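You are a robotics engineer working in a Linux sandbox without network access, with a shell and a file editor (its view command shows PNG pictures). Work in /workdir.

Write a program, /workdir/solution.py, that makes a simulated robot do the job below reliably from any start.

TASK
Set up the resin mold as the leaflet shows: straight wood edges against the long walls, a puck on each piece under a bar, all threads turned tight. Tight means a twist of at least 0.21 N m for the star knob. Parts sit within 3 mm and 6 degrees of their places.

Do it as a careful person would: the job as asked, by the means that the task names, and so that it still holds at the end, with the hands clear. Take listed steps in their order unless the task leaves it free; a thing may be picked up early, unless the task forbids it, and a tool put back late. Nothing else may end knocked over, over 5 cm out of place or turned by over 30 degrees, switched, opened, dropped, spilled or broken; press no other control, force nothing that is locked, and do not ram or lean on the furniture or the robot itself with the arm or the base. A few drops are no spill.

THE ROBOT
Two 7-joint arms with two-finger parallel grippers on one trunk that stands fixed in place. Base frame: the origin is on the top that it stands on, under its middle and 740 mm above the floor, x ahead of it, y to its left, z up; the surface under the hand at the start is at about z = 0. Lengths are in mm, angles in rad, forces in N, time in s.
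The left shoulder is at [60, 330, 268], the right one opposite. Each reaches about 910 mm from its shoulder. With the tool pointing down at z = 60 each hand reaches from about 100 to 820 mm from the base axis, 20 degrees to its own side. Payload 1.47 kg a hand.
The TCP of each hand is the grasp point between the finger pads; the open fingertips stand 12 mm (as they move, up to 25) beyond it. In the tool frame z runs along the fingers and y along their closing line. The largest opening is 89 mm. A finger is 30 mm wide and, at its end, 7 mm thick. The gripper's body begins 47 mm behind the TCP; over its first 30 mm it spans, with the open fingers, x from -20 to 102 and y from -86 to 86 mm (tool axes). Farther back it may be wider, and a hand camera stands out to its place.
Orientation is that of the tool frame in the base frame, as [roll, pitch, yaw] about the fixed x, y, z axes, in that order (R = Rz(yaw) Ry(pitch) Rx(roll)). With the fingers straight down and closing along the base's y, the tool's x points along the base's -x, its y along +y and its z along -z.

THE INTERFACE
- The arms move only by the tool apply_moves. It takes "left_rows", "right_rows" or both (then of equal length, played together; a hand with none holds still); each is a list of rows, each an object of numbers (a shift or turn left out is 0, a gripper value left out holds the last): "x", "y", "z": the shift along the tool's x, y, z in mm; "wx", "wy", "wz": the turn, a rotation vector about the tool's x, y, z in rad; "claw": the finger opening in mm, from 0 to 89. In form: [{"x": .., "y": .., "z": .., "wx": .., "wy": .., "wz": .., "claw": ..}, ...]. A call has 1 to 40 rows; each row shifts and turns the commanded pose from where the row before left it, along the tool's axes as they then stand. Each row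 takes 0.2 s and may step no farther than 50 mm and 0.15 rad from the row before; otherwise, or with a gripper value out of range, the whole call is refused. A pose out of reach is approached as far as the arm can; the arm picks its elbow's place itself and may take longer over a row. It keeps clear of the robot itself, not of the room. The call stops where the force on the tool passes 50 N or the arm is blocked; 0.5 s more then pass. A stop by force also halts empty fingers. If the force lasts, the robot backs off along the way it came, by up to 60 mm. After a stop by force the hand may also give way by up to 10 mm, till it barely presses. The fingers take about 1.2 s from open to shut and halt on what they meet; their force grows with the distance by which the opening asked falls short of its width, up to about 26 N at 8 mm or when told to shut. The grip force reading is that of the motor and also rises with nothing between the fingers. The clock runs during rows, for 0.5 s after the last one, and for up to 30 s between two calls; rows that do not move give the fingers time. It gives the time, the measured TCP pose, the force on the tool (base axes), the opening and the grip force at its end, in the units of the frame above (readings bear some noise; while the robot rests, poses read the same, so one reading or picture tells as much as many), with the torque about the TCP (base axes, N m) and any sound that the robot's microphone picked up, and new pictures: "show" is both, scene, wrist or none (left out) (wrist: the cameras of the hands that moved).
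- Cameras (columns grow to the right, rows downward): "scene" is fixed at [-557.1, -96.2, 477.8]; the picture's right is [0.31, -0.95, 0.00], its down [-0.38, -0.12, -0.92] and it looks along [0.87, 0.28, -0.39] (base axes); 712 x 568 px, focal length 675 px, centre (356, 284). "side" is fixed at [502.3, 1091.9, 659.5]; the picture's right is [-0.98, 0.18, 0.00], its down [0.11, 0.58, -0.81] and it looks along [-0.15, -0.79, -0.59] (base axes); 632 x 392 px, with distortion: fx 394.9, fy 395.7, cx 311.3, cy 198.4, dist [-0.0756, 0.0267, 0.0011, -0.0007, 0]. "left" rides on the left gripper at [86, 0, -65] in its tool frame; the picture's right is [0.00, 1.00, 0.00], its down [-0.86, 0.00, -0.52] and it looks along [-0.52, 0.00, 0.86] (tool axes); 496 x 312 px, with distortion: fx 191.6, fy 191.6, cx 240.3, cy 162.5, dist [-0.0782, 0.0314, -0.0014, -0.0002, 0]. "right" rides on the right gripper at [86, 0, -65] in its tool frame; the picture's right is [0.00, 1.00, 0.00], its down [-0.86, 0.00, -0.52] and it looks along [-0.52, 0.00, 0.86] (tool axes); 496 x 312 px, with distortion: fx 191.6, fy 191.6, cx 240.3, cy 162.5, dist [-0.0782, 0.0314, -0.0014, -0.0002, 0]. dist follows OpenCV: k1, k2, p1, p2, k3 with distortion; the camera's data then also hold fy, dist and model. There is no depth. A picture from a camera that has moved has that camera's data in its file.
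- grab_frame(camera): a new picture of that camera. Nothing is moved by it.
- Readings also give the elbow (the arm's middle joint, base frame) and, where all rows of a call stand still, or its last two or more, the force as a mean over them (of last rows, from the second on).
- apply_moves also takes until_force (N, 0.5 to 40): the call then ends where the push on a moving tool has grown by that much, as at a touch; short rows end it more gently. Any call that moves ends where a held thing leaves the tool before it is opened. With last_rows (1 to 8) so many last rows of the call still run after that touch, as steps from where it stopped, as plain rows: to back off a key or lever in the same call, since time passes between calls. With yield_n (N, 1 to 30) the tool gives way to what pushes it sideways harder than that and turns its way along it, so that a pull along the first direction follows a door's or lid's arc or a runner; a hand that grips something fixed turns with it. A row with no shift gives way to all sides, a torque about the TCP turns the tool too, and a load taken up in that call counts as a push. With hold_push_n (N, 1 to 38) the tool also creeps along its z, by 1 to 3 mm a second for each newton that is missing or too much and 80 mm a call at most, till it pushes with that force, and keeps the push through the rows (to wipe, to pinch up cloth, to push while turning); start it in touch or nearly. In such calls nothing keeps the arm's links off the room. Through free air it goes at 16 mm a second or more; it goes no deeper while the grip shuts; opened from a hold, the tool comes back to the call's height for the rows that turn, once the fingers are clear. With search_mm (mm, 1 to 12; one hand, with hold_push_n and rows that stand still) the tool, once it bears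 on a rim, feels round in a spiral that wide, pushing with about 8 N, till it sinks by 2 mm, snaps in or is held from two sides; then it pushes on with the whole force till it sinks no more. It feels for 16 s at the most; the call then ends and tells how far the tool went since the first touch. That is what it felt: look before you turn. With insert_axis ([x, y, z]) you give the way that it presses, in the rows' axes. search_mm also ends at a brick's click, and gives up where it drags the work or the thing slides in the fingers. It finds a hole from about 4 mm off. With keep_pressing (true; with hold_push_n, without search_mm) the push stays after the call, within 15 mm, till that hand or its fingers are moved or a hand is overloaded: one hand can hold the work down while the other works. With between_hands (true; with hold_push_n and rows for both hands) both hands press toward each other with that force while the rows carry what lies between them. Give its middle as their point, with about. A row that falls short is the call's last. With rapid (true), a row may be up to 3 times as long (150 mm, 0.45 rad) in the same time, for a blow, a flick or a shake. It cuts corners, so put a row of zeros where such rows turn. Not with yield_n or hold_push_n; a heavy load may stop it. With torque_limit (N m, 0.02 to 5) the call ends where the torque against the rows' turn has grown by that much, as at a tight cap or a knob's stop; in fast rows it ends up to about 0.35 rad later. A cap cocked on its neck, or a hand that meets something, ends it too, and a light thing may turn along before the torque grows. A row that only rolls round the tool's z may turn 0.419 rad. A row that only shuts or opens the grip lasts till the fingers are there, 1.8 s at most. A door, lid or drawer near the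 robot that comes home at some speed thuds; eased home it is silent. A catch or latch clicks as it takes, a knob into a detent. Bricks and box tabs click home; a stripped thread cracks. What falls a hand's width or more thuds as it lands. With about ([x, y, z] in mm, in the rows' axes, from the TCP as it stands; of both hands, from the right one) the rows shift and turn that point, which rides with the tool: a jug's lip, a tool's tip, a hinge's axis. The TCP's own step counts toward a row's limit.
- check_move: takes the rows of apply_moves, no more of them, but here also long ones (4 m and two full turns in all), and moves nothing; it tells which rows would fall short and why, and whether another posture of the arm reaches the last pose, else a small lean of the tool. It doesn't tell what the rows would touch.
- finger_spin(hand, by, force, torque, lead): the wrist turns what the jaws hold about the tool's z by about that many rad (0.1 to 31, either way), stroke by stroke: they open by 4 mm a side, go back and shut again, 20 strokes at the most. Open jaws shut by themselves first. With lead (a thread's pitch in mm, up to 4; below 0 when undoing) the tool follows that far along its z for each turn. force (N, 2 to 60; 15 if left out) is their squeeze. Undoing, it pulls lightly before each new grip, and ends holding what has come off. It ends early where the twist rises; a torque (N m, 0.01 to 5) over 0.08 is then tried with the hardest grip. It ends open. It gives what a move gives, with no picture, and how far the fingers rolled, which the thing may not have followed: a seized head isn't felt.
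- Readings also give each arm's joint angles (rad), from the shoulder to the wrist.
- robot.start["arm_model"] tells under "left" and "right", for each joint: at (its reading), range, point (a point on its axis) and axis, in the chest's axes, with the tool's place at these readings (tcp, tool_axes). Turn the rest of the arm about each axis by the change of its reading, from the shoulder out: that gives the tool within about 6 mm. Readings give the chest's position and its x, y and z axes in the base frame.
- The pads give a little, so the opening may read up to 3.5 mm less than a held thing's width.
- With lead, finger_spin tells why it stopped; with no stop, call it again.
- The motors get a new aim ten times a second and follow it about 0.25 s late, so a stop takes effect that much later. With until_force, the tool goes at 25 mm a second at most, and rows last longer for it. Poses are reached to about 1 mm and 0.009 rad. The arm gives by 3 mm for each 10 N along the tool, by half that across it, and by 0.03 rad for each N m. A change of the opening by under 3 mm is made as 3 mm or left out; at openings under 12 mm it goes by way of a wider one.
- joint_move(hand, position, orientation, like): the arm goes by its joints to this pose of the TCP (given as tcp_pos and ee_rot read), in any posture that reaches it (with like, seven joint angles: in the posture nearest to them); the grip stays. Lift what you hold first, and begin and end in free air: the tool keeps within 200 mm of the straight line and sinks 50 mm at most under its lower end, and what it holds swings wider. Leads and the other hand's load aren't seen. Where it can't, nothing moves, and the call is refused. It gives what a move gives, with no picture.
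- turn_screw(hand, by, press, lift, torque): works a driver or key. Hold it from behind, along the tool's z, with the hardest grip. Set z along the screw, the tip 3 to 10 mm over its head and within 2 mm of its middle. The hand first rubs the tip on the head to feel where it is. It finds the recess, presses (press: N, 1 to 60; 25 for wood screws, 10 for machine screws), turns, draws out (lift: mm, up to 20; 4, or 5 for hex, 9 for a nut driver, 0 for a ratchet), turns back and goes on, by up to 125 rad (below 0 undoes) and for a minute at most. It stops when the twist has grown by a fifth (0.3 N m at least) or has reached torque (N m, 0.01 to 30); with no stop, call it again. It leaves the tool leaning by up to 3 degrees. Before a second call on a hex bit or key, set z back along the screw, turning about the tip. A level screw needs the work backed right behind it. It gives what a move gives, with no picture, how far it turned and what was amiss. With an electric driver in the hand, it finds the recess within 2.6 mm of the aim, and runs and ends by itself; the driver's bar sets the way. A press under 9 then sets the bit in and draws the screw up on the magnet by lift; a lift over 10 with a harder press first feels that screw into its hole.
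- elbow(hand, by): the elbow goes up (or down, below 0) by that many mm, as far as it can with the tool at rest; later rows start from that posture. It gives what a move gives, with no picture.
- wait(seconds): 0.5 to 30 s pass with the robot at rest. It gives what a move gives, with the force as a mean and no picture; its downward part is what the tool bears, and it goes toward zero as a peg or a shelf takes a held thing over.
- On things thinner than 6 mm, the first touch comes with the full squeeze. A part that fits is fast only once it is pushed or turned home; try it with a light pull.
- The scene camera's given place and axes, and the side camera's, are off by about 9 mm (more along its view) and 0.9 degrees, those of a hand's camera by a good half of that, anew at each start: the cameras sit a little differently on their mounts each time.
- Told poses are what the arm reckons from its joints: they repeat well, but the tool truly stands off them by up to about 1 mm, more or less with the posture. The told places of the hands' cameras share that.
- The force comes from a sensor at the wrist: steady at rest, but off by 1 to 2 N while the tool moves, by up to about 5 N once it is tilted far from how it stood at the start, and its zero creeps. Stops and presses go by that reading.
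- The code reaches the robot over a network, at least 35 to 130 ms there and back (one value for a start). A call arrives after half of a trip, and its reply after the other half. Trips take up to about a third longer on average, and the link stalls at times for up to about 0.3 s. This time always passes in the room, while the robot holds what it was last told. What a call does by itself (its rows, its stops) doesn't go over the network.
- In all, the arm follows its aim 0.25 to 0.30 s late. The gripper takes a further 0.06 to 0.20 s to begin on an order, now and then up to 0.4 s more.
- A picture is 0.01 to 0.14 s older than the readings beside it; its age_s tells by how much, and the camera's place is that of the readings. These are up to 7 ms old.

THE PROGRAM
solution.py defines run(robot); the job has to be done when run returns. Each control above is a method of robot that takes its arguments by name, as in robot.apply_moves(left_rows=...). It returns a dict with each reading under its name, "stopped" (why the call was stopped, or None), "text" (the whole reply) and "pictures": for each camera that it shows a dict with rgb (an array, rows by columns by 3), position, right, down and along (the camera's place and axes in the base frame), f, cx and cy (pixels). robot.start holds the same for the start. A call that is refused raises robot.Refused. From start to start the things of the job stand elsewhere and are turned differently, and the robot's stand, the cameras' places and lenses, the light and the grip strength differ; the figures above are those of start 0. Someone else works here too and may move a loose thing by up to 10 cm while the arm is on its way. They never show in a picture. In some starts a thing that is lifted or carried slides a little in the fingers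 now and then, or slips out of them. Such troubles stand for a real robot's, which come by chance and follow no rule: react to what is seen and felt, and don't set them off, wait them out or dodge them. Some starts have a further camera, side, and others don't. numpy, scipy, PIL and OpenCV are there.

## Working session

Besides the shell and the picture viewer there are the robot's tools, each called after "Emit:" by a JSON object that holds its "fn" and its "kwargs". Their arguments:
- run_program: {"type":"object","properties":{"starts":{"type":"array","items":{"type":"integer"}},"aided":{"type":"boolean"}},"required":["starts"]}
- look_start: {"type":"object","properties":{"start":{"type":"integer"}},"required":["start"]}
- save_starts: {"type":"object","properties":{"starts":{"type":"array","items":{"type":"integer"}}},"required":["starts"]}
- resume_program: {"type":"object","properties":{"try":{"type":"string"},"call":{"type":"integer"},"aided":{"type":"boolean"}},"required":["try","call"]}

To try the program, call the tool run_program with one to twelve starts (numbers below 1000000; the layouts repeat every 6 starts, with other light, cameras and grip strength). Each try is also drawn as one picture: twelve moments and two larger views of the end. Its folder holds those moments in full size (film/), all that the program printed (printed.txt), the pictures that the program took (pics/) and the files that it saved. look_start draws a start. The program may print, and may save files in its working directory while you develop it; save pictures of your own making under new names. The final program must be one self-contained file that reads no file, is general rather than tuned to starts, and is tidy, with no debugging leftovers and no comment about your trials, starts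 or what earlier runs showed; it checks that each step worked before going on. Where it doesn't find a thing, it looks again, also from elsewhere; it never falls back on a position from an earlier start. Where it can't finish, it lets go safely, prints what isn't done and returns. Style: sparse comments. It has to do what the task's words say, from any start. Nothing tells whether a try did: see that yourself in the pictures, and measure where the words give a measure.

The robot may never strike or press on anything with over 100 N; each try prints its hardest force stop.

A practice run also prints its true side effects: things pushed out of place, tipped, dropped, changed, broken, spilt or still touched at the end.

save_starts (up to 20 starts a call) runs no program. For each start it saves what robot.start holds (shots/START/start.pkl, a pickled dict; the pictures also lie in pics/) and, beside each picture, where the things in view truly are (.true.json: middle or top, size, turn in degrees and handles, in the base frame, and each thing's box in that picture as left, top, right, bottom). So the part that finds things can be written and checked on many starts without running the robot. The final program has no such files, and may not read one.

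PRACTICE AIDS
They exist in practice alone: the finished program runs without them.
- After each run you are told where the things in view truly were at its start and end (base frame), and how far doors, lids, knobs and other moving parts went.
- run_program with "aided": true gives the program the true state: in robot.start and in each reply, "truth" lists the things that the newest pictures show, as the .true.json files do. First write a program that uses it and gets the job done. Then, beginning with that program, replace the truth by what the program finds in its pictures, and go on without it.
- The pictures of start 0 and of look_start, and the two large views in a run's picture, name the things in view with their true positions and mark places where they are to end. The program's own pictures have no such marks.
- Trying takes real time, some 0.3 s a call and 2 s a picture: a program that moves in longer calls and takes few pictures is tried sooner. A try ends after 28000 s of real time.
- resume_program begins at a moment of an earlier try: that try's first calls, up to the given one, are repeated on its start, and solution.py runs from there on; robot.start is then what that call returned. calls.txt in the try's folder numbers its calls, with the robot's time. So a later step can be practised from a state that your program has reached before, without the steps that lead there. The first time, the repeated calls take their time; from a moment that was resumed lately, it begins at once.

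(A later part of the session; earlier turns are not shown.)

```bash
cd /workdir; ls; wc -l src/*.py; ls runs | tail -20
```

```text
dev
pics
runs
shots
solution.py
src
src_ctx5
src_ctx8
start0
tools
view
   244 src/m1_geo.py
   131 src/m2_kin.py
   395 src/m3_vision.py
   147 src/m4_world.py
   332 src/m5_arm.py
   830 src/m6_job.py
  2079 total
021_start59
022_start0
023_start60
023_start61
024_start60
025_start60
026_start61
027_start60
028_start62
028_start63
028_start64
028_start65
028_start66
028_start67
028_start68
028_start69
028_start70
028_start71
028_start72
028_start73
```

```bash
cd /workdir; cat src/m1_geo.py src/m2_kin.py
```

```text
"""Sets up the resin mold: walls, wood, pucks, bars and star knobs. Lengths in mm."""
import itertools
from collections import Counter
from contextlib import contextmanager
from functools import reduce

import cv2
import numpy as np
from scipy import ndimage
from scipy.sparse.csgraph import dijkstra
from scipy.spatial.transform import Rotation as Rot


class Trouble(Exception):
    """A step did not work out and may be tried again."""


def log(*a):
    pass


# ---------------------------------------------------------------- geometry

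X, Y, Z = np.eye(3)


def norm(v):
    return np.sqrt(np.einsum("...i,...i", v, v))


def unit(v):
    return v / np.maximum(norm(v), 1e-9)[..., None]


def rz(a):
    c, s, o = np.cos(a), np.sin(a), np.zeros_like(a, float)
    return np.stack([c, -s, o, s, c, o, o, o, o + 1], -1).reshape(np.shape(a) + (3, 3))


def ry(a):
    c, s, o = np.cos(a), np.sin(a), np.zeros_like(a, float)
    return np.stack([c, o, s, o, o + 1, o, -s, o, c], -1).reshape(np.shape(a) + (3, 3))


def frame(R, p=(0, 0, 0)):
    T = np.eye(4)
    T[:3, :3], T[:3, 3] = R, p
    return T


def at(x=0.0, y=0.0, z=0.0, yaw=0.0):
    return frame(rz(yaw), (x, y, z))


def raised(T, by):
    return at(z=by) @ T


def above(T, by):
    """A tool pose drawn upward, square to its fingers' closing line."""
    return at(*by * unit(Z - T[2, 1] * T[:3, 1])) @ T


def twist(v):
    return frame(Rot.from_rotvec(v[3:]).as_matrix(), v[:3])


def inv(T):
    return frame(T[:3, :3].T, -T[:3, :3].T @ T[:3, 3])


def apply(T, P):
    return P @ T[:3, :3].T + T[:3, 3]


def between(A, B):
    D = inv(A) @ B
    return np.r_[D[:3, 3], Rot.from_matrix(D[:3, :3]).as_rotvec()]


def yaw_of(T):
    return np.arctan2(T[1, 0], T[0, 0])


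def upright(T):
    return T[2, 2] > 0.7


def lifted(P, z):
    return np.concatenate([P, np.full(P.shape[:-1] + (1,), float(z))], -1)


def beyond(*excess):
    """Signed distance from a solid, given how far points lie outside it in each direction."""
    return np.sqrt(sum(np.maximum(d, 0) ** 2 for d in excess)) + np.minimum(reduce(np.maximum, excess), 0)


def box_distance(P, half, height):
    return beyond(abs(P[..., 0]) - half[0], abs(P[..., 1]) - half[1], abs(P[..., 2] - height / 2) - height / 2)


def post_distance(P, x, y, radius, top):
    return beyond(np.sqrt((P[..., 0] - x) ** 2 + (P[..., 1] - y) ** 2) - radius, P[..., 2] - top)


def ball_gaps(C, r, D, s):
    """Clearance of each ball (C, r) from the balls (D, s), for many postures."""
    square = norm(C)[:, None] ** 2 + norm(D)[..., None] ** 2 - 2 * D @ C.swapaxes(1, 2)
    return (np.sqrt(abs(square)) - s[:, None]).min(1) - r


def densest(P, radius):
    """The points about the place where they lie thickest."""
    near = norm(P[::1 + len(P) // 200, None] - P) < radius
    return P[near[near.sum(1).argmax()]] if len(P) else P


def grid(low, high, cell):
    return np.stack(np.meshgrid(*[np.arange(a, b, cell) for a, b in zip(low, high)], indexing="ij"), -1)


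def rectangle(length, width):
    return np.array([[-1, -1], [1, -1], [1, 1], [-1, 1]]) * [length / 2, width / 2]


def circle(radius, count=24):
    a = np.linspace(0, 2 * np.pi, count, endpoint=False)
    return radius * np.c_[np.cos(a), np.sin(a)]


def rim(polygon, step):
    """Points along a counterclockwise polygon and their outward normals."""
    points, normals = [], []
    for a, b in zip(polygon, np.roll(polygon, -1, 0)):
        count = max(1, int(norm(b - a) / step))
        for t in (np.arange(count) + 1) / (count + 1):
            points.append(a + t * (b - a))
            normals.append(unit(b - a)[::-1] * [1, -1])
    return np.array(points), np.array(normals)


def subdivided(points, step):
    runs = [np.linspace(a, b, 1 + int(norm(b - a) / step), endpoint=False) for a, b in zip(points, points[1:])]
    return np.vstack([*runs, points[-1]])


def surface(outline, sections):
    """Points all over a solid, and their outward normals scaled by the area that each stands for.

    Each section scales the outline in x and y and lifts it to a height.
    """
    size = np.r_[abs(outline).max(0), 1]
    step = np.clip(size[0] / 20, 2.5, 5)
    ring = lifted(subdivided(np.r_[outline, outline[:1]], step), 1)
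    mesh = subdivided(np.array(sections) * size, 0.8 * step)[:, None] / size * ring
    a, b, c, d = mesh[:-1, :-1], mesh[:-1, 1:], mesh[1:, 1:], mesh[1:, :-1]
    points, facets = (a + b + c + d).reshape(-1, 3) / 4, np.cross(c - a, d - b).reshape(-1, 3) / 2
    order = np.random.default_rng(0).permutation(np.nonzero(norm(facets) > 0.01)[0])
    return points[order], facets[order]


# ---------------------------------------------------------------- the kit

class Kind:
    def __init__(self, name, colour, outline, height, ways, holes=(), bore=3.6, foot=0, bevel=0.0):
        self.name, self.colour, self.outline, self.height, self.bevel = name, colour, outline, height, bevel
        self.ways = ways  # orientations that look alike; 0 for round parts
        self.foot = foot  # height at which the outline begins
        self.half = abs(outline).max(0)
        self.points, self.normals = rim(outline, 2 if self.half[1] < 30 else 3)
        self.bores = np.array([p + (x, 0) for x in holes for p in circle(bore, 16)]).reshape(-1, 2)
        self.bore_normals = np.tile(-circle(1, 16), (len(holes), 1))
        cells = grid(0.8 - self.half, self.half, 1.5 if self.half[1] < 30 else 10).reshape(-1, 2)
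        depth, turned = (np.array([cv2.pointPolygonTest(np.float32(outline), p, True) for p in (s * cells).tolist()])
                         for s in (1, -1))
        self.inside = cells[depth > 2]
        self.notches = cells[(depth < -1) & (turned > 1.5)]
        self.centre = height / 2 * Z
        hub = [(0.55, 0, 0), (0.55, 0.55, 0), (0.55, 0.55, foot)] if foot else [(1, 0, 0)]
        self.skin, self.facets = surface(outline, hub + [(1, 1, foot), (1, 1, height), (1, 0, height)])
        self.reversible = not foot and np.allclose(*[np.sort(s * outline[:, 0] + 1e3 * outline[:, 1]) for s in (1, -1)])
        sides = [Z, X, Y] if ways else [Z, X]
        # The sides that can be up when it rests.
        self.sides = sides if self.reversible else sides + ([-Z, unit(1.15 * X + Z)] if foot else [-Z, -X, -Y])

    def turns(self, flips=False):
        """The turns that leave the part looking the same; on request also those that turn it over."""
        count = self.ways or 12
        turns = [at(yaw=2 * np.pi * i / count) for i in range(count)]
        return turns + [T @ frame(ry(np.pi), 2 * self.centre) for T in turns if flips and self.reversible]

    def rest(self, up):
        """The pose in which the part rests over the origin with that side up."""
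        ahead = unit(Z - up[2] * up) if up[0] else X
        R = np.array([ahead, np.cross(up, ahead), up])
        return frame(R, -R @ self.centre - ((self.skin - self.centre) @ up).min() * Z)

    def span(self, T):
        """How low and how high the part reaches in that pose."""
        extent = abs(T[2, :3]) @ np.r_[self.half, self.height / 2]
        return apply(T, self.centre)[2] + np.array([-extent, extent])

    def distance(self, P):
        if self.ways:
            return box_distance(P, self.half, self.height)
        return beyond(norm(P[..., :2]) - self.half[0], abs(P[..., 2] - self.height / 2) - self.height / 2)


def grooved_wall():
    notches = [[(x + 6.5, 10), (x + 6.5, 5), (x - 6.5, 5), (x - 6.5, 10)] for x in (112, 0, -112)]
    return np.array([(-128, -10), (128, -10), (128, 10), *sum(notches, []), (-128, 10)], float)


def live_edge(widths):
    x = np.r_[-49, np.arange(-45, 46, 5), 49]
    y = np.r_[widths[0], widths, widths[-1]] - 20.5
    return np.array([(-49, -20.5), (49, -20.5), *zip(x[::-1], y[::-1])])


BASE = Kind("base", "white", rectangle(280, 180), 14.5, 2)
LONG = Kind("long wall", "blue", grooved_wall(), 40, 1, (-56, 56))
CROSS = Kind("cross wall", "blue", rectangle(124, 12), 40, 2)
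WALNUT = Kind("walnut piece", "brown", live_edge(
    [31.4, 30.4, 30.3, 31, 31.8, 32.2, 32.3, 32.7, 34, 36.6, 39.2, 40.4, 40.5, 39.9, 39.2, 39, 39, 38.1, 36.5]), 24, 1)
MAPLE = Kind("maple piece", "tan", live_edge(
    [32.8, 34, 36, 38.5, 40.4, 40.8, 40.5, 39.6, 39.2, 39.2, 38.8, 37.4, 35.5, 33, 31.4, 30.6, 31.2, 31.8, 32.4]), 24, 1)
PUCK = Kind("puck", "red", circle(12.5), 16, 0, bevel=0.45)
BAR = Kind("clamp bar", "white", rectangle(168, 24), 10, 2, (-68, 68))
KNOB = Kind("star knob", "black", circle(14.6), 20, 0, (0,), bore=3.0, foot=8)
WOOD = (WALNUT, MAPLE)

STUDS = [(x, y) for x in (-56, 56) for y in (-68, 68)]
STUD_TOP = 79

# The leaflet's steps: each kind and its places on the base, whose +y points to the leaflet.
STEPS = [
    (LONG, [at(0, 68, 15, np.pi), at(0, -68, 15)]),
    (CROSS, [at(x, 0, 15, np.pi / 2) for x in (0, -112, 112)]),
    (WALNUT, [at(x, -37.5, 15) for x in (-56, 56)]),
    (MAPLE, [at(x, 37.5, 15, np.pi) for x in (-56, 56)]),
    (PUCK, [at(x, y, 39) for x in (-56, 56) for y in (-40, 40)]),
    (BAR, [at(x, 0, 55, np.pi / 2) for x in (-56, 56)]),
    (KNOB, [at(x, y, 65) for x, y in STUDS]),
]


# ---------------------------------------------------------------- the robot's shape

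UPPER = np.array([52.5, 0, 293.0])
FORE = np.array([-77.5, 0, 342.5])
HAND = np.array([-76.0, 0, 246.8])
FLIP = np.diag([-1.0, -1.0, 1.0])
DOWN = np.diag([1.0, -1.0, -1.0])
CAMERA = frame(ry(-0.543) @ rz(np.pi / 2), (85.7, 0, -65.2))
OPEN = 89.0

# Capsules of the left arm: link, both ends, radius.
LINKS = [
    (0, (0, 0, -110), (0, 20, 0), 46), (1, (0, -72, 0), (0, -72, 95), 46), (1, (0, -36, 105), (0, 0, 115), 46),
    (1, (0, 0, 150), (0, 0, 220), 45), (2, (-30, -8, -40), (0, -20, 0), 45), (3, (0, 55, 0), (-77.5, 35, 70), 44),
    (3, (-77.5, 0, 100), (-77.5, 0, 170), 42), (4, (0, 20, -140), (0, 40, -110), 36),
    (4, (0, 40, -75), (0, 40, 0), 35), (5, (0, -25, 0), (-76, 0, 0), 43), (5, (-76, 0, 35), (-76, 0, 100), 41)]


def reach_of_tips(opening):
    return np.sqrt(54.7 ** 2 - (opening / 2 - 9.5) ** 2) - 30


def hand_balls(opening):
    """The gripper as balls (x, y, z, radius) in the tool frame."""
    tip, y = reach_of_tips(opening), opening / 2
    side = [(x, y + 3.5, tip - z, 3.5) for x in np.linspace(-12, 12, 5) for z in (3, 9, 16, 24, 33, 42)]
    side += [(x, y + r, tip - z, r) for x in (-3, 3) for z, r in ((17, 6), (24, 6), (32, 6), (43, 7.5), (58, 13))]
    side += [(x, 37 + 0.81 * y, tip - z, 12) for x in (-6, 6) for z in (68, 80)]
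    side += [(0, 45, -88, 18), (0, 24, -68, 24), (0, 16, -100, 33), (0, 12, -130, 35)]
    side += [(-46, 9, z, 17) for z in (-91, -109)]
    middle = [(0, 0, -68, 24), (91, 0, -81, 25), (60, 0, -105, 10)]
    return np.vstack([side, np.array(side) * [1, -1, 1, 1], middle])


class Chain:
    def __init__(self, start, hand):
        model = start["arm_model"][hand]
        self.shoulder = np.add(model["point"][0], start["chest position"])
        self.range = np.array(model["range"])
        up = np.sign(model["axis"][0][2])
        self.sign = np.array([up, 1, up, 1, up, 1, up])
        balls = [(link, p * [1, -up, 1], r) for link, a, b, r in LINKS
                 for p in np.linspace(a, b, 2 + int(norm(np.subtract(a, b)) / 45))]
        self.link, self.centre, self.radius = map(np.array, zip(*balls))

    def frames(self, q):
        q = np.asarray(q) * self.sign
        R, axes = np.eye(3), []
        for j in range(7):
            R = R @ (ry if j % 2 else rz)(q[..., j])
            axes.append(R)
        elbow = self.shoulder + axes[2] @ UPPER
        wrist = elbow + axes[3] @ FORE
        return axes, elbow, wrist, wrist + axes[5] @ HAND, R @ FLIP

    def pose(self, q):
        p, R = self.frames(q)[3:]
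        return frame(R, p)

    def balls(self, Q, hand):
        """Centres and radii of the balls of the arm and of the given hand, for many postures."""
        axes, elbow, wrist, p, R = self.frames(Q)
        origins = [0 * elbow + self.shoulder, elbow, wrist]
        parts = [origins[k // 2][:, None] + self.centre[self.link == k] @ axes[k].swapaxes(1, 2) for k in range(6)]
        parts.append(p[:, None] + hand[:, :3] @ R.swapaxes(1, 2))
        return np.concatenate(parts, 1), np.r_[self.radius, hand[:, 3]]

    def postures(self, T, count=120):
        """The postures that reach a tool pose, sampled over the last joint."""
        q7 = np.linspace(-2.85, 2.85, count)
        R6 = T[:3, :3] @ FLIP @ rz(-q7)
        reach = T[:3, 3] - R6 @ HAND - self.shoulder
        l1, l2 = norm(UPPER), norm(FORE)
        bend = (norm(reach) ** 2 - l1 ** 2 - l2 ** 2) / (2 * l1 * l2)
        keep = abs(bend) < 0.985
        q7, R6, u = q7[keep], R6[keep], unit(reach[keep])
        q4 = np.arccos(bend[keep]) + np.arctan2(UPPER[0], UPPER[2]) - np.arctan2(FORE[0], FORE[2])
        w = unit(UPPER + ry(q4) @ FORE)
        fore = ry(q4)[..., 2]
        along = (fore * w).sum(-1)
        across = fore - along[:, None] * w
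        lean = (R6[..., 1] * u).sum(-1)
        e1 = R6[..., 1] - lean[:, None] * u
        cos = -along * lean / np.maximum(norm(across) * norm(e1), 1e-9)
        e1, across = unit(e1), unit(across)
        found = []
        for side in (1, -1):
            n = cos[:, None] * e1 + side * np.sqrt(np.clip(1 - cos ** 2, 0, 1))[:, None] * np.cross(u, e1)
            R3 = np.stack([u, n, np.cross(u, n)], -1) @ np.stack([w, across, np.cross(w, across)], -2)
            M = (R3 @ ry(q4)).swapaxes(1, 2) @ R6
            q5, q6 = np.arctan2(-M[:, 0, 1], M[:, 1, 1]), np.arctan2(-M[:, 2, 0], M[:, 2, 2])
            for s in (1, -1):
                q1 = np.arctan2(s * R3[:, 1, 2], s * R3[:, 0, 2])
                q2 = s * np.arccos(np.clip(R3[:, 2, 2], -1, 1))
                q3 = np.arctan2(s * R3[:, 2, 1], -s * R3[:, 2, 0])
                found.append((np.stack([q1, q2, q3, q4, q5, q6, q7], -1) * self.sign)[abs(cos) <= 1])
        Q = np.concatenate(found)
        return Q[(self.slack(Q) > 0.2) & (abs(Q[:, 2]) < 1.9) & (abs(Q[:, 4]) < 1.9)]

    def folded(self, radius, z):
        """The plain posture with the tool straight down, so far ahead of the shoulder and so high."""
        wrist = np.array([radius + HAND[0], z + HAND[2] - self.shoulder[2]])
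        l1, l2 = norm(UPPER), norm(FORE)
        bend = np.arccos((wrist @ wrist - l1 ** 2 - l2 ** 2) / (2 * l1 * l2))
        q2 = np.arctan2(*wrist) - np.arctan2(l2 * np.sin(bend), l1 + l2 * np.cos(bend)) - np.arctan2(*UPPER[::2])
        q4 = bend + np.arctan2(*UPPER[::2]) - np.arctan2(*FORE[::2])
        return np.array([0, q2, 0, q4, 0, np.pi - q2 - q4, 0])

    def slack(self, q):
        return np.minimum(q - self.range[:, 0], self.range[:, 1] - q).min(-1)

    def jacobian(self, q):
        axes, elbow, wrist, p, R = self.frames(q)
        pivots = [self.shoulder] * 3 + [elbow, wrist, wrist, p]
        columns = []
        for j in range(7):
            axis = axes[j][..., 1 if j % 2 else 2] * self.sign[j]
            columns.append(np.concatenate([np.cross(axis, p - pivots[j]) / 300, axis], -1))
        return np.stack(columns, -1), p, R

    def follow(self, q, T):
        """The posture that a short straight move to T leads to."""
        for _ in range(3):
            J, p, R = self.jacobian(q)
            turn = Rot.from_matrix(T[:3, :3] @ R.swapaxes(-1, -2)).as_rotvec()
            error = np.concatenate([(T[:3, 3] - p) / 300, turn], -1)
            Jt = J.swapaxes(-1, -2)
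            q = q + (Jt @ np.linalg.solve(J @ Jt + 1e-4 * np.eye(6), error[..., None]))[..., 0]
        return q
```

```bash
cd /workdir; cat src/m3_vision.py
```

```text
# ---------------------------------------------------------------- pictures

class View:
    """A hand camera's picture, with its colours judged against the green table."""

    def __init__(self, picture, arm):
        axes = np.array([picture["right"], picture["down"], picture["along"]]).T
        self.told = frame(Rot.from_matrix(axes).as_matrix(), picture["position"])
        self.tool = self.told @ inv(CAMERA)
        self.hand, self.mount = arm.name, arm.mount
        self.lens = [picture[k] for k in ("f", "cx", "cy")] + list(picture["dist"][:4])
        self.rgb = np.float32(picture["rgb"])
        self.clear = self.past_fingers(arm.opening)
        smooth = cv2.GaussianBlur(self.rgb, (0, 0), 0.6) + 6
        r, g, b = np.moveaxis(smooth, -1, 0)
        table = (g > 1.05 * r) & (g > 1.08 * b) & (g > 60) & (r > 0.65 * g) & (b > 0.62 * g)
        if table.mean() > 0.04:
            arm.green = np.median(smooth[table], 0)
        self.colours = colour_masks(np.log(smooth / arm.green))

    @property
    def pose(self):
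        return self.told @ twist(self.mount)

    def project(self, P, pose=None):
        P = apply(inv(self.pose if pose is None else pose), P)
        f, cx, cy, k1, k2, p1, p2 = self.lens
        x, y = (np.clip(P[..., i] / np.maximum(P[..., 2], 1e-3), -5, 5) for i in (0, 1))
        r2 = x * x + y * y
        g = 1 + k1 * r2 + k2 * r2 * r2
        return np.stack([f * (x * g + 2 * p1 * x * y + p2 * (r2 + 2 * x * x)) + cx,
                         f * (y * g + 2 * p2 * x * y + p1 * (r2 + 2 * y * y)) + cy], -1)

    def past_fingers(self, opening):
        mask = np.ones(self.rgb.shape[:2], np.uint8)
        tip, y = reach_of_tips(opening), opening / 2
        for side in (1, -1):
            corners = [(x, side * (y + dy), tip + dz) for x in (-17, 17)
                       for dy, dz in ((-2, 2), (9, 2), (-2, -45), (32, -60))]
            u = self.project(np.array(corners), CAMERA @ twist(self.mount))
            cv2.fillConvexPoly(mask, cv2.convexHull(np.int32(u.round())), 0)
        mask[:2] = mask[-2:] = mask[:, :2] = mask[:, -2:] = 0
        return mask

    def silhouette(self, P):
        mask, P = 0 * self.clear, P[apply(inv(self.pose), P)[:, 2] > 20]
        if len(P):
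            hull = np.int32(cv2.convexHull(np.float32(self.project(P))).round())
            cv2.polylines(cv2.fillConvexPoly(mask, hull, 1), [hull], True, 1, 4)
        return mask

    def closeness(self, xy):
        """How well table places are seen: 1 from 300 mm right above."""
        eye = self.pose[:3, 3]
        return (300 * eye[2] / (norm(xy - eye[:2]) ** 2 + eye[2] ** 2)) ** 3

    def sees(self, P):
        return sample(self.clear, self.project(P), cv2.INTER_NEAREST) > 0

    def shows(self, colour, u):
        return sample(self.colours[colour] * self.clear, u, cv2.INTER_NEAREST)


def sample(image, u, how=cv2.INTER_LINEAR):
    flat = np.float32(u).reshape(-1, 2)
    padded = np.pad(flat, ((0, -len(flat) % 512 + 512), (0, 0))).reshape(-1, 512, 2)
    values = cv2.remap(image, padded, None, how).reshape(-1, *image.shape[2:])
    return values[:len(flat)].reshape(u.shape[:-1] + image.shape[2:])


def colour_masks(logs):
    red, light, blue = logs[..., 0] - logs[..., 1], logs[..., 1], logs[..., 2] - logs[..., 1]
    wood = (red > 0.16) & (red < 0.68) & (red - blue > 0.15)
    grey = (red > 0.09) & (red < 0.33) & (blue > 0.04) & (blue < 0.28)
    masks = {
        "green": (red > -0.17) & (red < 0.09) & (abs(blue) < 0.11) & (light > -0.7),
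        "blue": (red < -0.1) & (blue > 0.24),
        "red": red > 0.68,
        "tan": wood & (light - 3 * blue > -0.2),
        "brown": wood & (light - 3 * blue < 0.15),
        "white": grey & (light > -0.25),
        "shade": (red < 0) & (light < -0.42),
        "black": (grey & (light < -0.12)) | ((light < -0.95) & (abs(red - 0.1) < 0.22) & (abs(blue) < 0.25)),
    }
    masks["solid"] = ~masks["green"]
    return {name: np.uint8(mask) for name, mask in masks.items()}


# ---------------------------------------------------------------- fitting outlines

EDGES = ("top", "outline", "all")


def model_edges(kind, eye, edges, corners):
    """Points on the edges that show from the eye: places, outward normals, directions, and which lie inside the outline.

    edges is "outline", "top" for the upper part of that, or "all" to add the creases within it.
    """
    facing = ((eye[:2] - kind.points) * kind.normals).sum(1) > 0
    points, low, high = kind.points - kind.bevel * kind.normals, kind.foot + kind.bevel, kind.height - kind.bevel
    near, far, cap = (high, low, kind.height) if eye[2] > low else (low, high, 0)
    groups = [(points[~facing], kind.normals[~facing], near, False), (kind.bores, kind.bore_normals, cap, True),
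              (points[facing], kind.normals[facing], far, False), (points[facing], kind.normals[facing], near, True)]
    groups = [groups[2], groups[3][:3] + (False,)] if low < eye[2] < high else groups[:2 + EDGES.index(edges)]
    groups = [(lifted(p, z), lifted(n, 0), np.cross(lifted(n, 0), Z), np.full(len(p), inner)) for p, n, z, inner in groups]
    normals = unit(np.roll(kind.outline, -1, 0) - kind.outline)[:, ::-1] * [1, -1]
    facing = ((eye[:2] - kind.outline) * normals).sum(1) > 0
    ends = facing != np.roll(facing, 1)
    outward = lifted(unit(normals + np.roll(normals, 1, 0))[ends], 0)
    for z in np.arange(low + 2, high - 1, 2) if corners else ():
        groups.append((lifted(kind.outline[ends], z), outward, 0 * outward + Z, ~ends[ends]))
    return map(np.concatenate, zip(*groups))


def edge_matches(view, kind, T, reach, edges):
    """Model points of the kind at pose T, the edges found near them, and the edges' normals."""
    P, N, along, inner = model_edges(kind, apply(inv(T), view.pose[:3, 3]), edges, not upright(T))
    u = view.project(apply(T, P))
    n = unit(view.project(apply(T, P + 0.1 * along)) - u)[:, ::-1] * [1, -1]
    n *= np.sign(((view.project(apply(T, P + 0.1 * N)) - u) * n).sum(1))[:, None]
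    s = np.arange(-reach - 3, reach + 3.1, 0.5)
    line = u[:, None] + s[:, None] * n[:, None]
    profile = sample(view.rgb, line)
    step = norm(profile[:, 4:] - profile[:, :-4])
    own = view.shows(kind.colour, line)
    outside = view.shows("green", line) if kind is BASE else sample(view.clear, line, cv2.INTER_NEAREST) > own
    valid = own[:, :-10] & (outside[:, 10:] | inner[:, None])
    score = step[:, 3:-3] * valid * np.exp(-0.5 * (s[5:-5] / reach) ** 2)
    peak = score.argmax(1)[:, None] + np.arange(7)
    strength = np.take_along_axis(step, peak, 1)
    weight = np.maximum(strength - 0.4 * strength.max(1, keepdims=True), 1e-6)
    offset = (weight * s[peak + 2]).sum(1) / weight.sum(1)
    good = (score.max(1) > 10) & (abs(strength.argmax(1) - 3) <= 1)
    return P[good], (u + offset[:, None] * n)[good], n[good]


def robust_fit(model, count, kinds, sigma, reaches, edges="outline"):
    """Fits x, with a prior about zero, so that the outlines lie on the pictures' edges.

    model(x) lists (view, camera pose, part pose). Returns x, its spread and the count of matching points.
    """
    x, sigma = np.zeros(count), np.asarray(sigma, float)
    for reach in reaches:
        matches = []
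        for kind, (view, camera, T) in zip(kinds, model(x)):
            matches.append(edge_matches(view, kind, view.pose @ inv(camera) @ T, reach, edges))

        def misfit(y):
            return np.concatenate([((view.project(apply(T, P), camera) - u) * n).sum(1)
                                   for (view, camera, T), (P, u, n) in zip(model(y), matches)])

        # Blur moves all edges of an outline in or out alike; that is fitted too.
        r0 = misfit(x)
        blur = 0.3 * np.repeat(np.eye(len(matches)), [len(m[0]) for m in matches], 0)
        J = np.c_[np.stack([(misfit(x + 1e-3 * d) - r0) * 1e3 for d in np.diag(sigma)], 1), blur]
        dx, prior = np.zeros((2, J.shape[1]))
        prior[:count] = x / np.maximum(sigma, 1e-9)
        for scale in np.geomspace(reach, max(0.4, reach / 5), 6):
            w = 1 / (1 + ((r0 + J @ dx) / scale) ** 2) ** 2
            H = (J.T * w) @ J + np.eye(len(dx))
            dx = -np.linalg.solve(H, (J.T * w) @ r0 + prior)
        x = x + dx[:count] * sigma
    return x, np.sqrt(np.diag(np.linalg.inv(H)))[:count] * sigma, int((abs(r0 + J @ dx) < 0.8).sum())


def fit_pose(views, kind, T, sigma, reaches, edges="outline", axes=None):
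    """Refines the pose T; sigma says how far it may shift and turn along its own axes, or along those given.

    Returns the pose and the count of matching points.
    """
    axes = T if axes is None else axes
    local, slack = inv(axes) @ T, np.full(3 * len(views), 0.5 * (len(views) > 1))

    def model(y):
        shifts = y[6:].reshape(-1, 3) if slack.any() else np.zeros((1, 3))
        return [(v, at(*shift) @ v.pose, axes @ twist(y[:6]) @ local) for v, shift in zip(views, shifts)]

    sigma = np.r_[sigma, slack[slack > 0]]
    x, _, count = robust_fit(model, len(sigma), [kind] * len(views), sigma, reaches, edges)
    return axes @ twist(x[:6]) @ local, count


def slide_pose(views, kind, T, reaches):
    """Refines where on the table a part lies."""
    axes = at(*apply(T, kind.centre), yaw_of(T))
    turn = 0.04 * bool(kind.ways or not upright(T))
    return fit_pose(views, kind, T, [3, 3, 0, 0, 0, turn], reaches, axes=axes)


def calibrate(views, base, arms):
    """Finds how each camera sits on its hand, and the base's pose, from the base's outline."""
    first = {arm.name: 3 + 6 * i for i, arm in enumerate(arms)}
    old = np.concatenate([np.zeros(3)] + [arm.mount for arm in arms])

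    def model(y):
        T = base @ at(y[0], y[1], 0, y[2])
        return [(v, v.told @ twist((old + y)[first[v.hand]:][:6]), T) for v in views]

    sigma = [10, 10, 0.05] + [6, 6, 10, 0.012, 0.012, 0.012] * len(arms)
    x, spread, count = robust_fit(model, len(sigma), [BASE] * len(views), sigma, (12, 8, 4, 2, 2), "top")
    for arm in arms:
        arm.mount[:] = (old + x)[first[arm.name]:][:6]
    return base @ at(x[0], x[1], 0, x[2]), spread, count


# ---------------------------------------------------------------- finding parts

WORTH = np.array([1, -1, -0.2])  # of the three votes on a ballot


def evidence(views, colour, cells, heights):
    """From -1 where the table shows through, to 1 where something of that colour fills the heights."""
    pro, contra = np.zeros((2,) + cells.shape[:-1])
    for view in views:
        weight = view.closeness(cells)
        near = weight > 0.01
        u = np.stack([view.project(lifted(cells[near], z)) for z in heights])
        empty = view.shows("green", u).max(0) | view.shows("shade", u[-1])
        pro[near] += weight[near] * (view.shows(colour, u).min(0) > empty)
        contra[near] += weight[near] * empty
    return (pro - contra) / (pro + contra + 0.01)


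def stencil(polygon, yaw, cell, border):
    half = int((norm(polygon).max() + border) / cell) + 3
    image = np.zeros((8 * half + 4,) * 2, np.uint8)
    cv2.fillPoly(image, [np.int32(((polygon @ rz(yaw)[:2, :2].T)[:, ::-1] / cell + half) * 4 + 2)], 1)
    outside = cv2.distanceTransform(1 - image, cv2.DIST_L2, 3) * cell / 4
    inner, ring = (cv2.resize(np.float32(m), (2 * half + 1,) * 2, interpolation=cv2.INTER_AREA)
                   for m in (image, (outside > cell / 2) & (outside < border)))
    return inner / inner.sum() - ring / ring.sum()


def best_matches(field, stencils):
    """The best score at each cell over the stencils' turns, and that turn."""
    best, turn = np.full(field.shape, -9, np.float32), np.zeros(field.shape)
    for yaw, kernel in stencils:
        score = cv2.filter2D(np.float32(field), -1, kernel, borderType=cv2.BORDER_CONSTANT)
        turn[score > best] = yaw
        best = np.maximum(best, score)
    return best, turn


def detect(views, kind, region, taken, colour=None):
    """Lists (score, pose) of likely parts of the kind in a region of the table, the best first.

    taken(points) tells which places are filled by known things.
    """
    cell, colour = 5 if kind is BASE else 2, colour or kind.colour
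    heights = np.linspace(kind.foot + 2, kind.height - 1, 3)
    coarse = grid(*region, 5)
    likely = (evidence(views, colour, coarse, heights[2:]) > 0) & ~taken(lifted(coarse, 1))
    span = 2 * np.pi / kind.ways if kind.ways else 1e-3
    stencils = [(a, stencil(kind.outline, a, cell, 3.5 * cell)) for a in np.arange(0, span, 1.6 * cell / kind.half[0])]
    found = []
    for box in ndimage.find_objects(ndimage.label(ndimage.binary_dilation(likely, iterations=4))[0]):
        if likely[box].sum() * 25 < 0.8 * kind.half.prod():
            continue
        cells = grid(coarse[box][0, 0], coarse[box][-1, -1], cell)
        field = np.where(taken(lifted(cells, 1)), -0.5, evidence(views, colour, cells, heights))
        best, turn = best_matches(field, stencils)
        while best.max() > 0.6:
            i = np.unravel_index(best.argmax(), best.shape)
            found.append((float(best[i]), at(*cells[i], 0, turn[i])))
            best[kind.distance(apply(inv(found[-1][1]), lifted(cells, 1))) < kind.half[1]] = -9
    return sorted(found, key=lambda f: -f[0])


def shares(view, kind, T):
    """The share of a part that is in view, and how much of that shows its colour."""
    P = apply(T, lifted(kind.inside, kind.height if upright(T) else (kind.foot + kind.height) / 2))
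    seen = view.sees(P)
    return seen.mean(), view.shows(kind.colour, view.project(P)).sum() / max(seen.sum(), 1)


def right_way_round(views, kind, T):
    """T or its half turn, whichever has the notches where the pictures show them."""
    if kind.ways != 1 or not upright(T):
        return T
    vote = 0
    for view in views:
        top, gone, kept = (apply(T, lifted(P, kind.height)) for P in (kind.inside, kind.notches, -kind.notches))
        both = view.sees(gone) & view.sees(kept)
        if both.any() and view.sees(top).any():
            colour = np.median(sample(view.rgb, view.project(top[view.sees(top)])), 0)
            odd = [norm(sample(view.rgb, view.project(P[both])) - colour).clip(0, 60).sum() for P in (gone, kept)]
            vote += view.closeness(T[:2, 3]) * (odd[0] - odd[1])
    return T if vote >= 0 else T @ at(yaw=np.pi)


def ballot(view, colour, table, known, spot):
    """Votes per pixel over the table: the colour, bare table, anything else.

    There are none where a known (colour, points) thing shows; the first of those lies beneath the others.
    """
    masks = [view.silhouette(P) for _, P in known]
    masks[0][cv2.erode(reduce(np.maximum, masks[1:]), np.ones((9, 9))) > 0] = 0
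    explained = reduce(np.maximum, [mask & view.colours[shade] for mask, (shade, _) in zip(masks, known)])
    own, bare = view.colours[colour], view.colours["green"]
    votes = np.dstack([own, bare, 1 - (own | bare)]) * (view.clear & view.silhouette(table) > explained)[..., None]
    return view, cv2.GaussianBlur(np.float32(votes), (0, 0), 1.3), min(norm(view.pose[:3, 3] - lifted(spot, 0)), 300) ** 2


def tally(ballots, kind, R, C, count=None):
    """The votes within the outline of a part that is turned by each R, with its middle at each C."""
    P = (kind.skin[:count] - kind.centre) @ R.swapaxes(1, 2) + C[:, None]
    N = kind.facets[:count] @ R.swapaxes(1, 2)
    totals = []
    for view, votes, weight in ballots:
        ray = view.pose[:3, 3] - P
        area = weight * np.maximum(np.einsum("...i,...i", ray, N), 0) / norm(ray) ** 3
        totals.append((area[:, None] @ sample(votes, view.project(P)))[:, 0])
    return np.array(totals)


def votes_for(ballots, kind, T):
    """The votes within a part's outline, as shares of what it would get on average in full view."""
    votes = tally(ballots, kind, T[None, :3, :3], apply(T, kind.centre)[None])
    return votes.mean(0)[0] * 4 / norm(kind.facets).sum()


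def climb(ballots, kind, R, C, reach, level):
    """Random search for the pose that gets most votes, from the given ones on. A level part only slides and yaws."""
    rng, origin = np.random.default_rng(0), C.mean(0)
    size = np.r_[kind.half, kind.height / 2]
    lever = np.sqrt(size @ size - size ** 2)
    for step in np.geomspace(reach, 0.6 if reach < 5 else 1.5, 10 if level else 16):
        lowest = -(R[:, 2] @ (kind.skin - kind.centre).T).min(1)
        C[:, 2] = C[:, 2].clip(lowest, lowest + STUD_TOP)
        gain = tally(ballots, kind, R, C, 300 if step > 3 else 1200).sum(0) @ WORTH
        best = np.argsort(-gain * (1 - norm(C - origin) / 4000))[:6]
        pick, moves = np.resize(best, 48), rng.normal(size=(2, 48, 3)) * step * (np.arange(48) > 5)[:, None]
        if level:
            R, C = rz(moves[1, :, 2] / lever.max()) @ R[pick], C[pick] + moves[0] * (1 - Z)
        else:
            R, C = R[pick] @ Rot.from_rotvec(moves[1] / lever).as_matrix(), C[pick] + moves[0]
    return frame(R[0], C[0] - R[0] @ kind.centre)


def search(ballots, kind, places, level, favour):
    """Votes and poses of the best fits with their middle near one of the places, with some favour for upright ones."""
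    rng, views, fits = np.random.default_rng(0), [b[0] for b in ballots], []
    for up in kind.sides:
        rest = kind.rest(up)
        R, C = rz(rng.uniform(0, 2 * np.pi, 400)) @ rest[:3, :3], rng.choice(places, 400)
        if level:
            C[:, 2] = apply(rest, kind.centre)[2]
        rough = climb(ballots, kind, R, C, 12, level)
        for turn in (0,) if kind.reversible else (0, np.pi):
            R = rough[None, :3, :3] @ Rot.from_rotvec(turn * up).as_matrix()
            T = climb(ballots, kind, R, apply(rough, kind.centre)[None], 3, level)
            if level:
                T = slide_pose(views, kind, T, (3, 2, 2))[0]
            else:
                T = fit_pose(views, kind, T, [3, 3, 3, 0.1, 0.05, 0.05], (3, 2, 2), axes=T @ at(*kind.centre))[0]
            fits.append((votes_for(ballots, kind, T) @ WORTH * (1 + favour * upright(T)), T))
    log("rests", level, np.array([f[0] for f in fits]), np.array([f[1][2, 2] for f in fits]))
    return fits


def any_pose(ballots, kind, places, was_upright, propped):
    """The likeliest pose of a part that may lie on any side, or lean on something where propped(pose) holds."""
    favour = 0.06 if was_upright else 0.003 if kind.ways else 0.02
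    flat_votes, flat = max(search(ballots, kind, places, True, favour), key=lambda f: f[0])
    leaning = [f for f in search(ballots, kind, places, False, favour) if propped(f[1])]
    votes, T = max(leaning, key=lambda f: f[0], default=(0, flat))
    ends = np.array([-X, X]) * kind.half[0] * bool(kind.ways) + kind.centre
    differs = abs(np.sort(apply(T, ends)[:, 2]) - np.sort(apply(flat, ends)[:, 2])).max() > 7
    log("free", votes, flat_votes, differs)
    T = T if votes > flat_votes * (1.02 if differs else 1.12) else flat
    T = max((T @ turn for turn in kind.turns(True)), key=lambda S: S[2, 2] + 0.1 * S[2, 0])
    return T if kind.ways else T @ at(yaw=np.arctan2(T[2, 1], T[2, 0] + 1e-6))


def find_leaflet(views, base):
    """The pose of the leaflet's lower edge, with +y toward its back."""
    cells = grid(base[:2, 3] - 560, base[:2, 3] + 560, 5)
    field = evidence(views, "white", cells, [6])
    field[BASE.distance(apply(inv(base), lifted(cells, 1))) < 8] = -1
    local = lifted(grid((-260, -260), (261, 261), 5), 0)

    def kernel(yaw):
        x, y, _ = np.moveaxis(local @ rz(yaw), -1, 0)
        sheet, front = (abs(x) < 212) & (y > 0) & (y < 16), (abs(x) < 212) & (y < 0) & (y > -16)
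        flanks = (abs(abs(x) - 228) < 14) & (abs(y - 4) < 12)
        return yaw, np.float32(sheet / sheet.sum() - 0.7 * front / front.sum() - 0.3 * flanks / flanks.sum())

    yaws = yaw_of(base) + np.add.outer([0, np.pi], np.arange(-0.5, 0.5, 0.02)).ravel()
    best, turn = best_matches(field, map(kernel, yaws))
    away = ((cells - base[:2, 3]) * np.stack([-np.sin(turn), np.cos(turn)], -1)).sum(-1)
    best[(away < 70) | (away > 350)] = -9
    i = np.unravel_index(best.argmax(), best.shape)
    return at(*cells[i], 0, turn[i]) if best[i] > 1.1 else None
```

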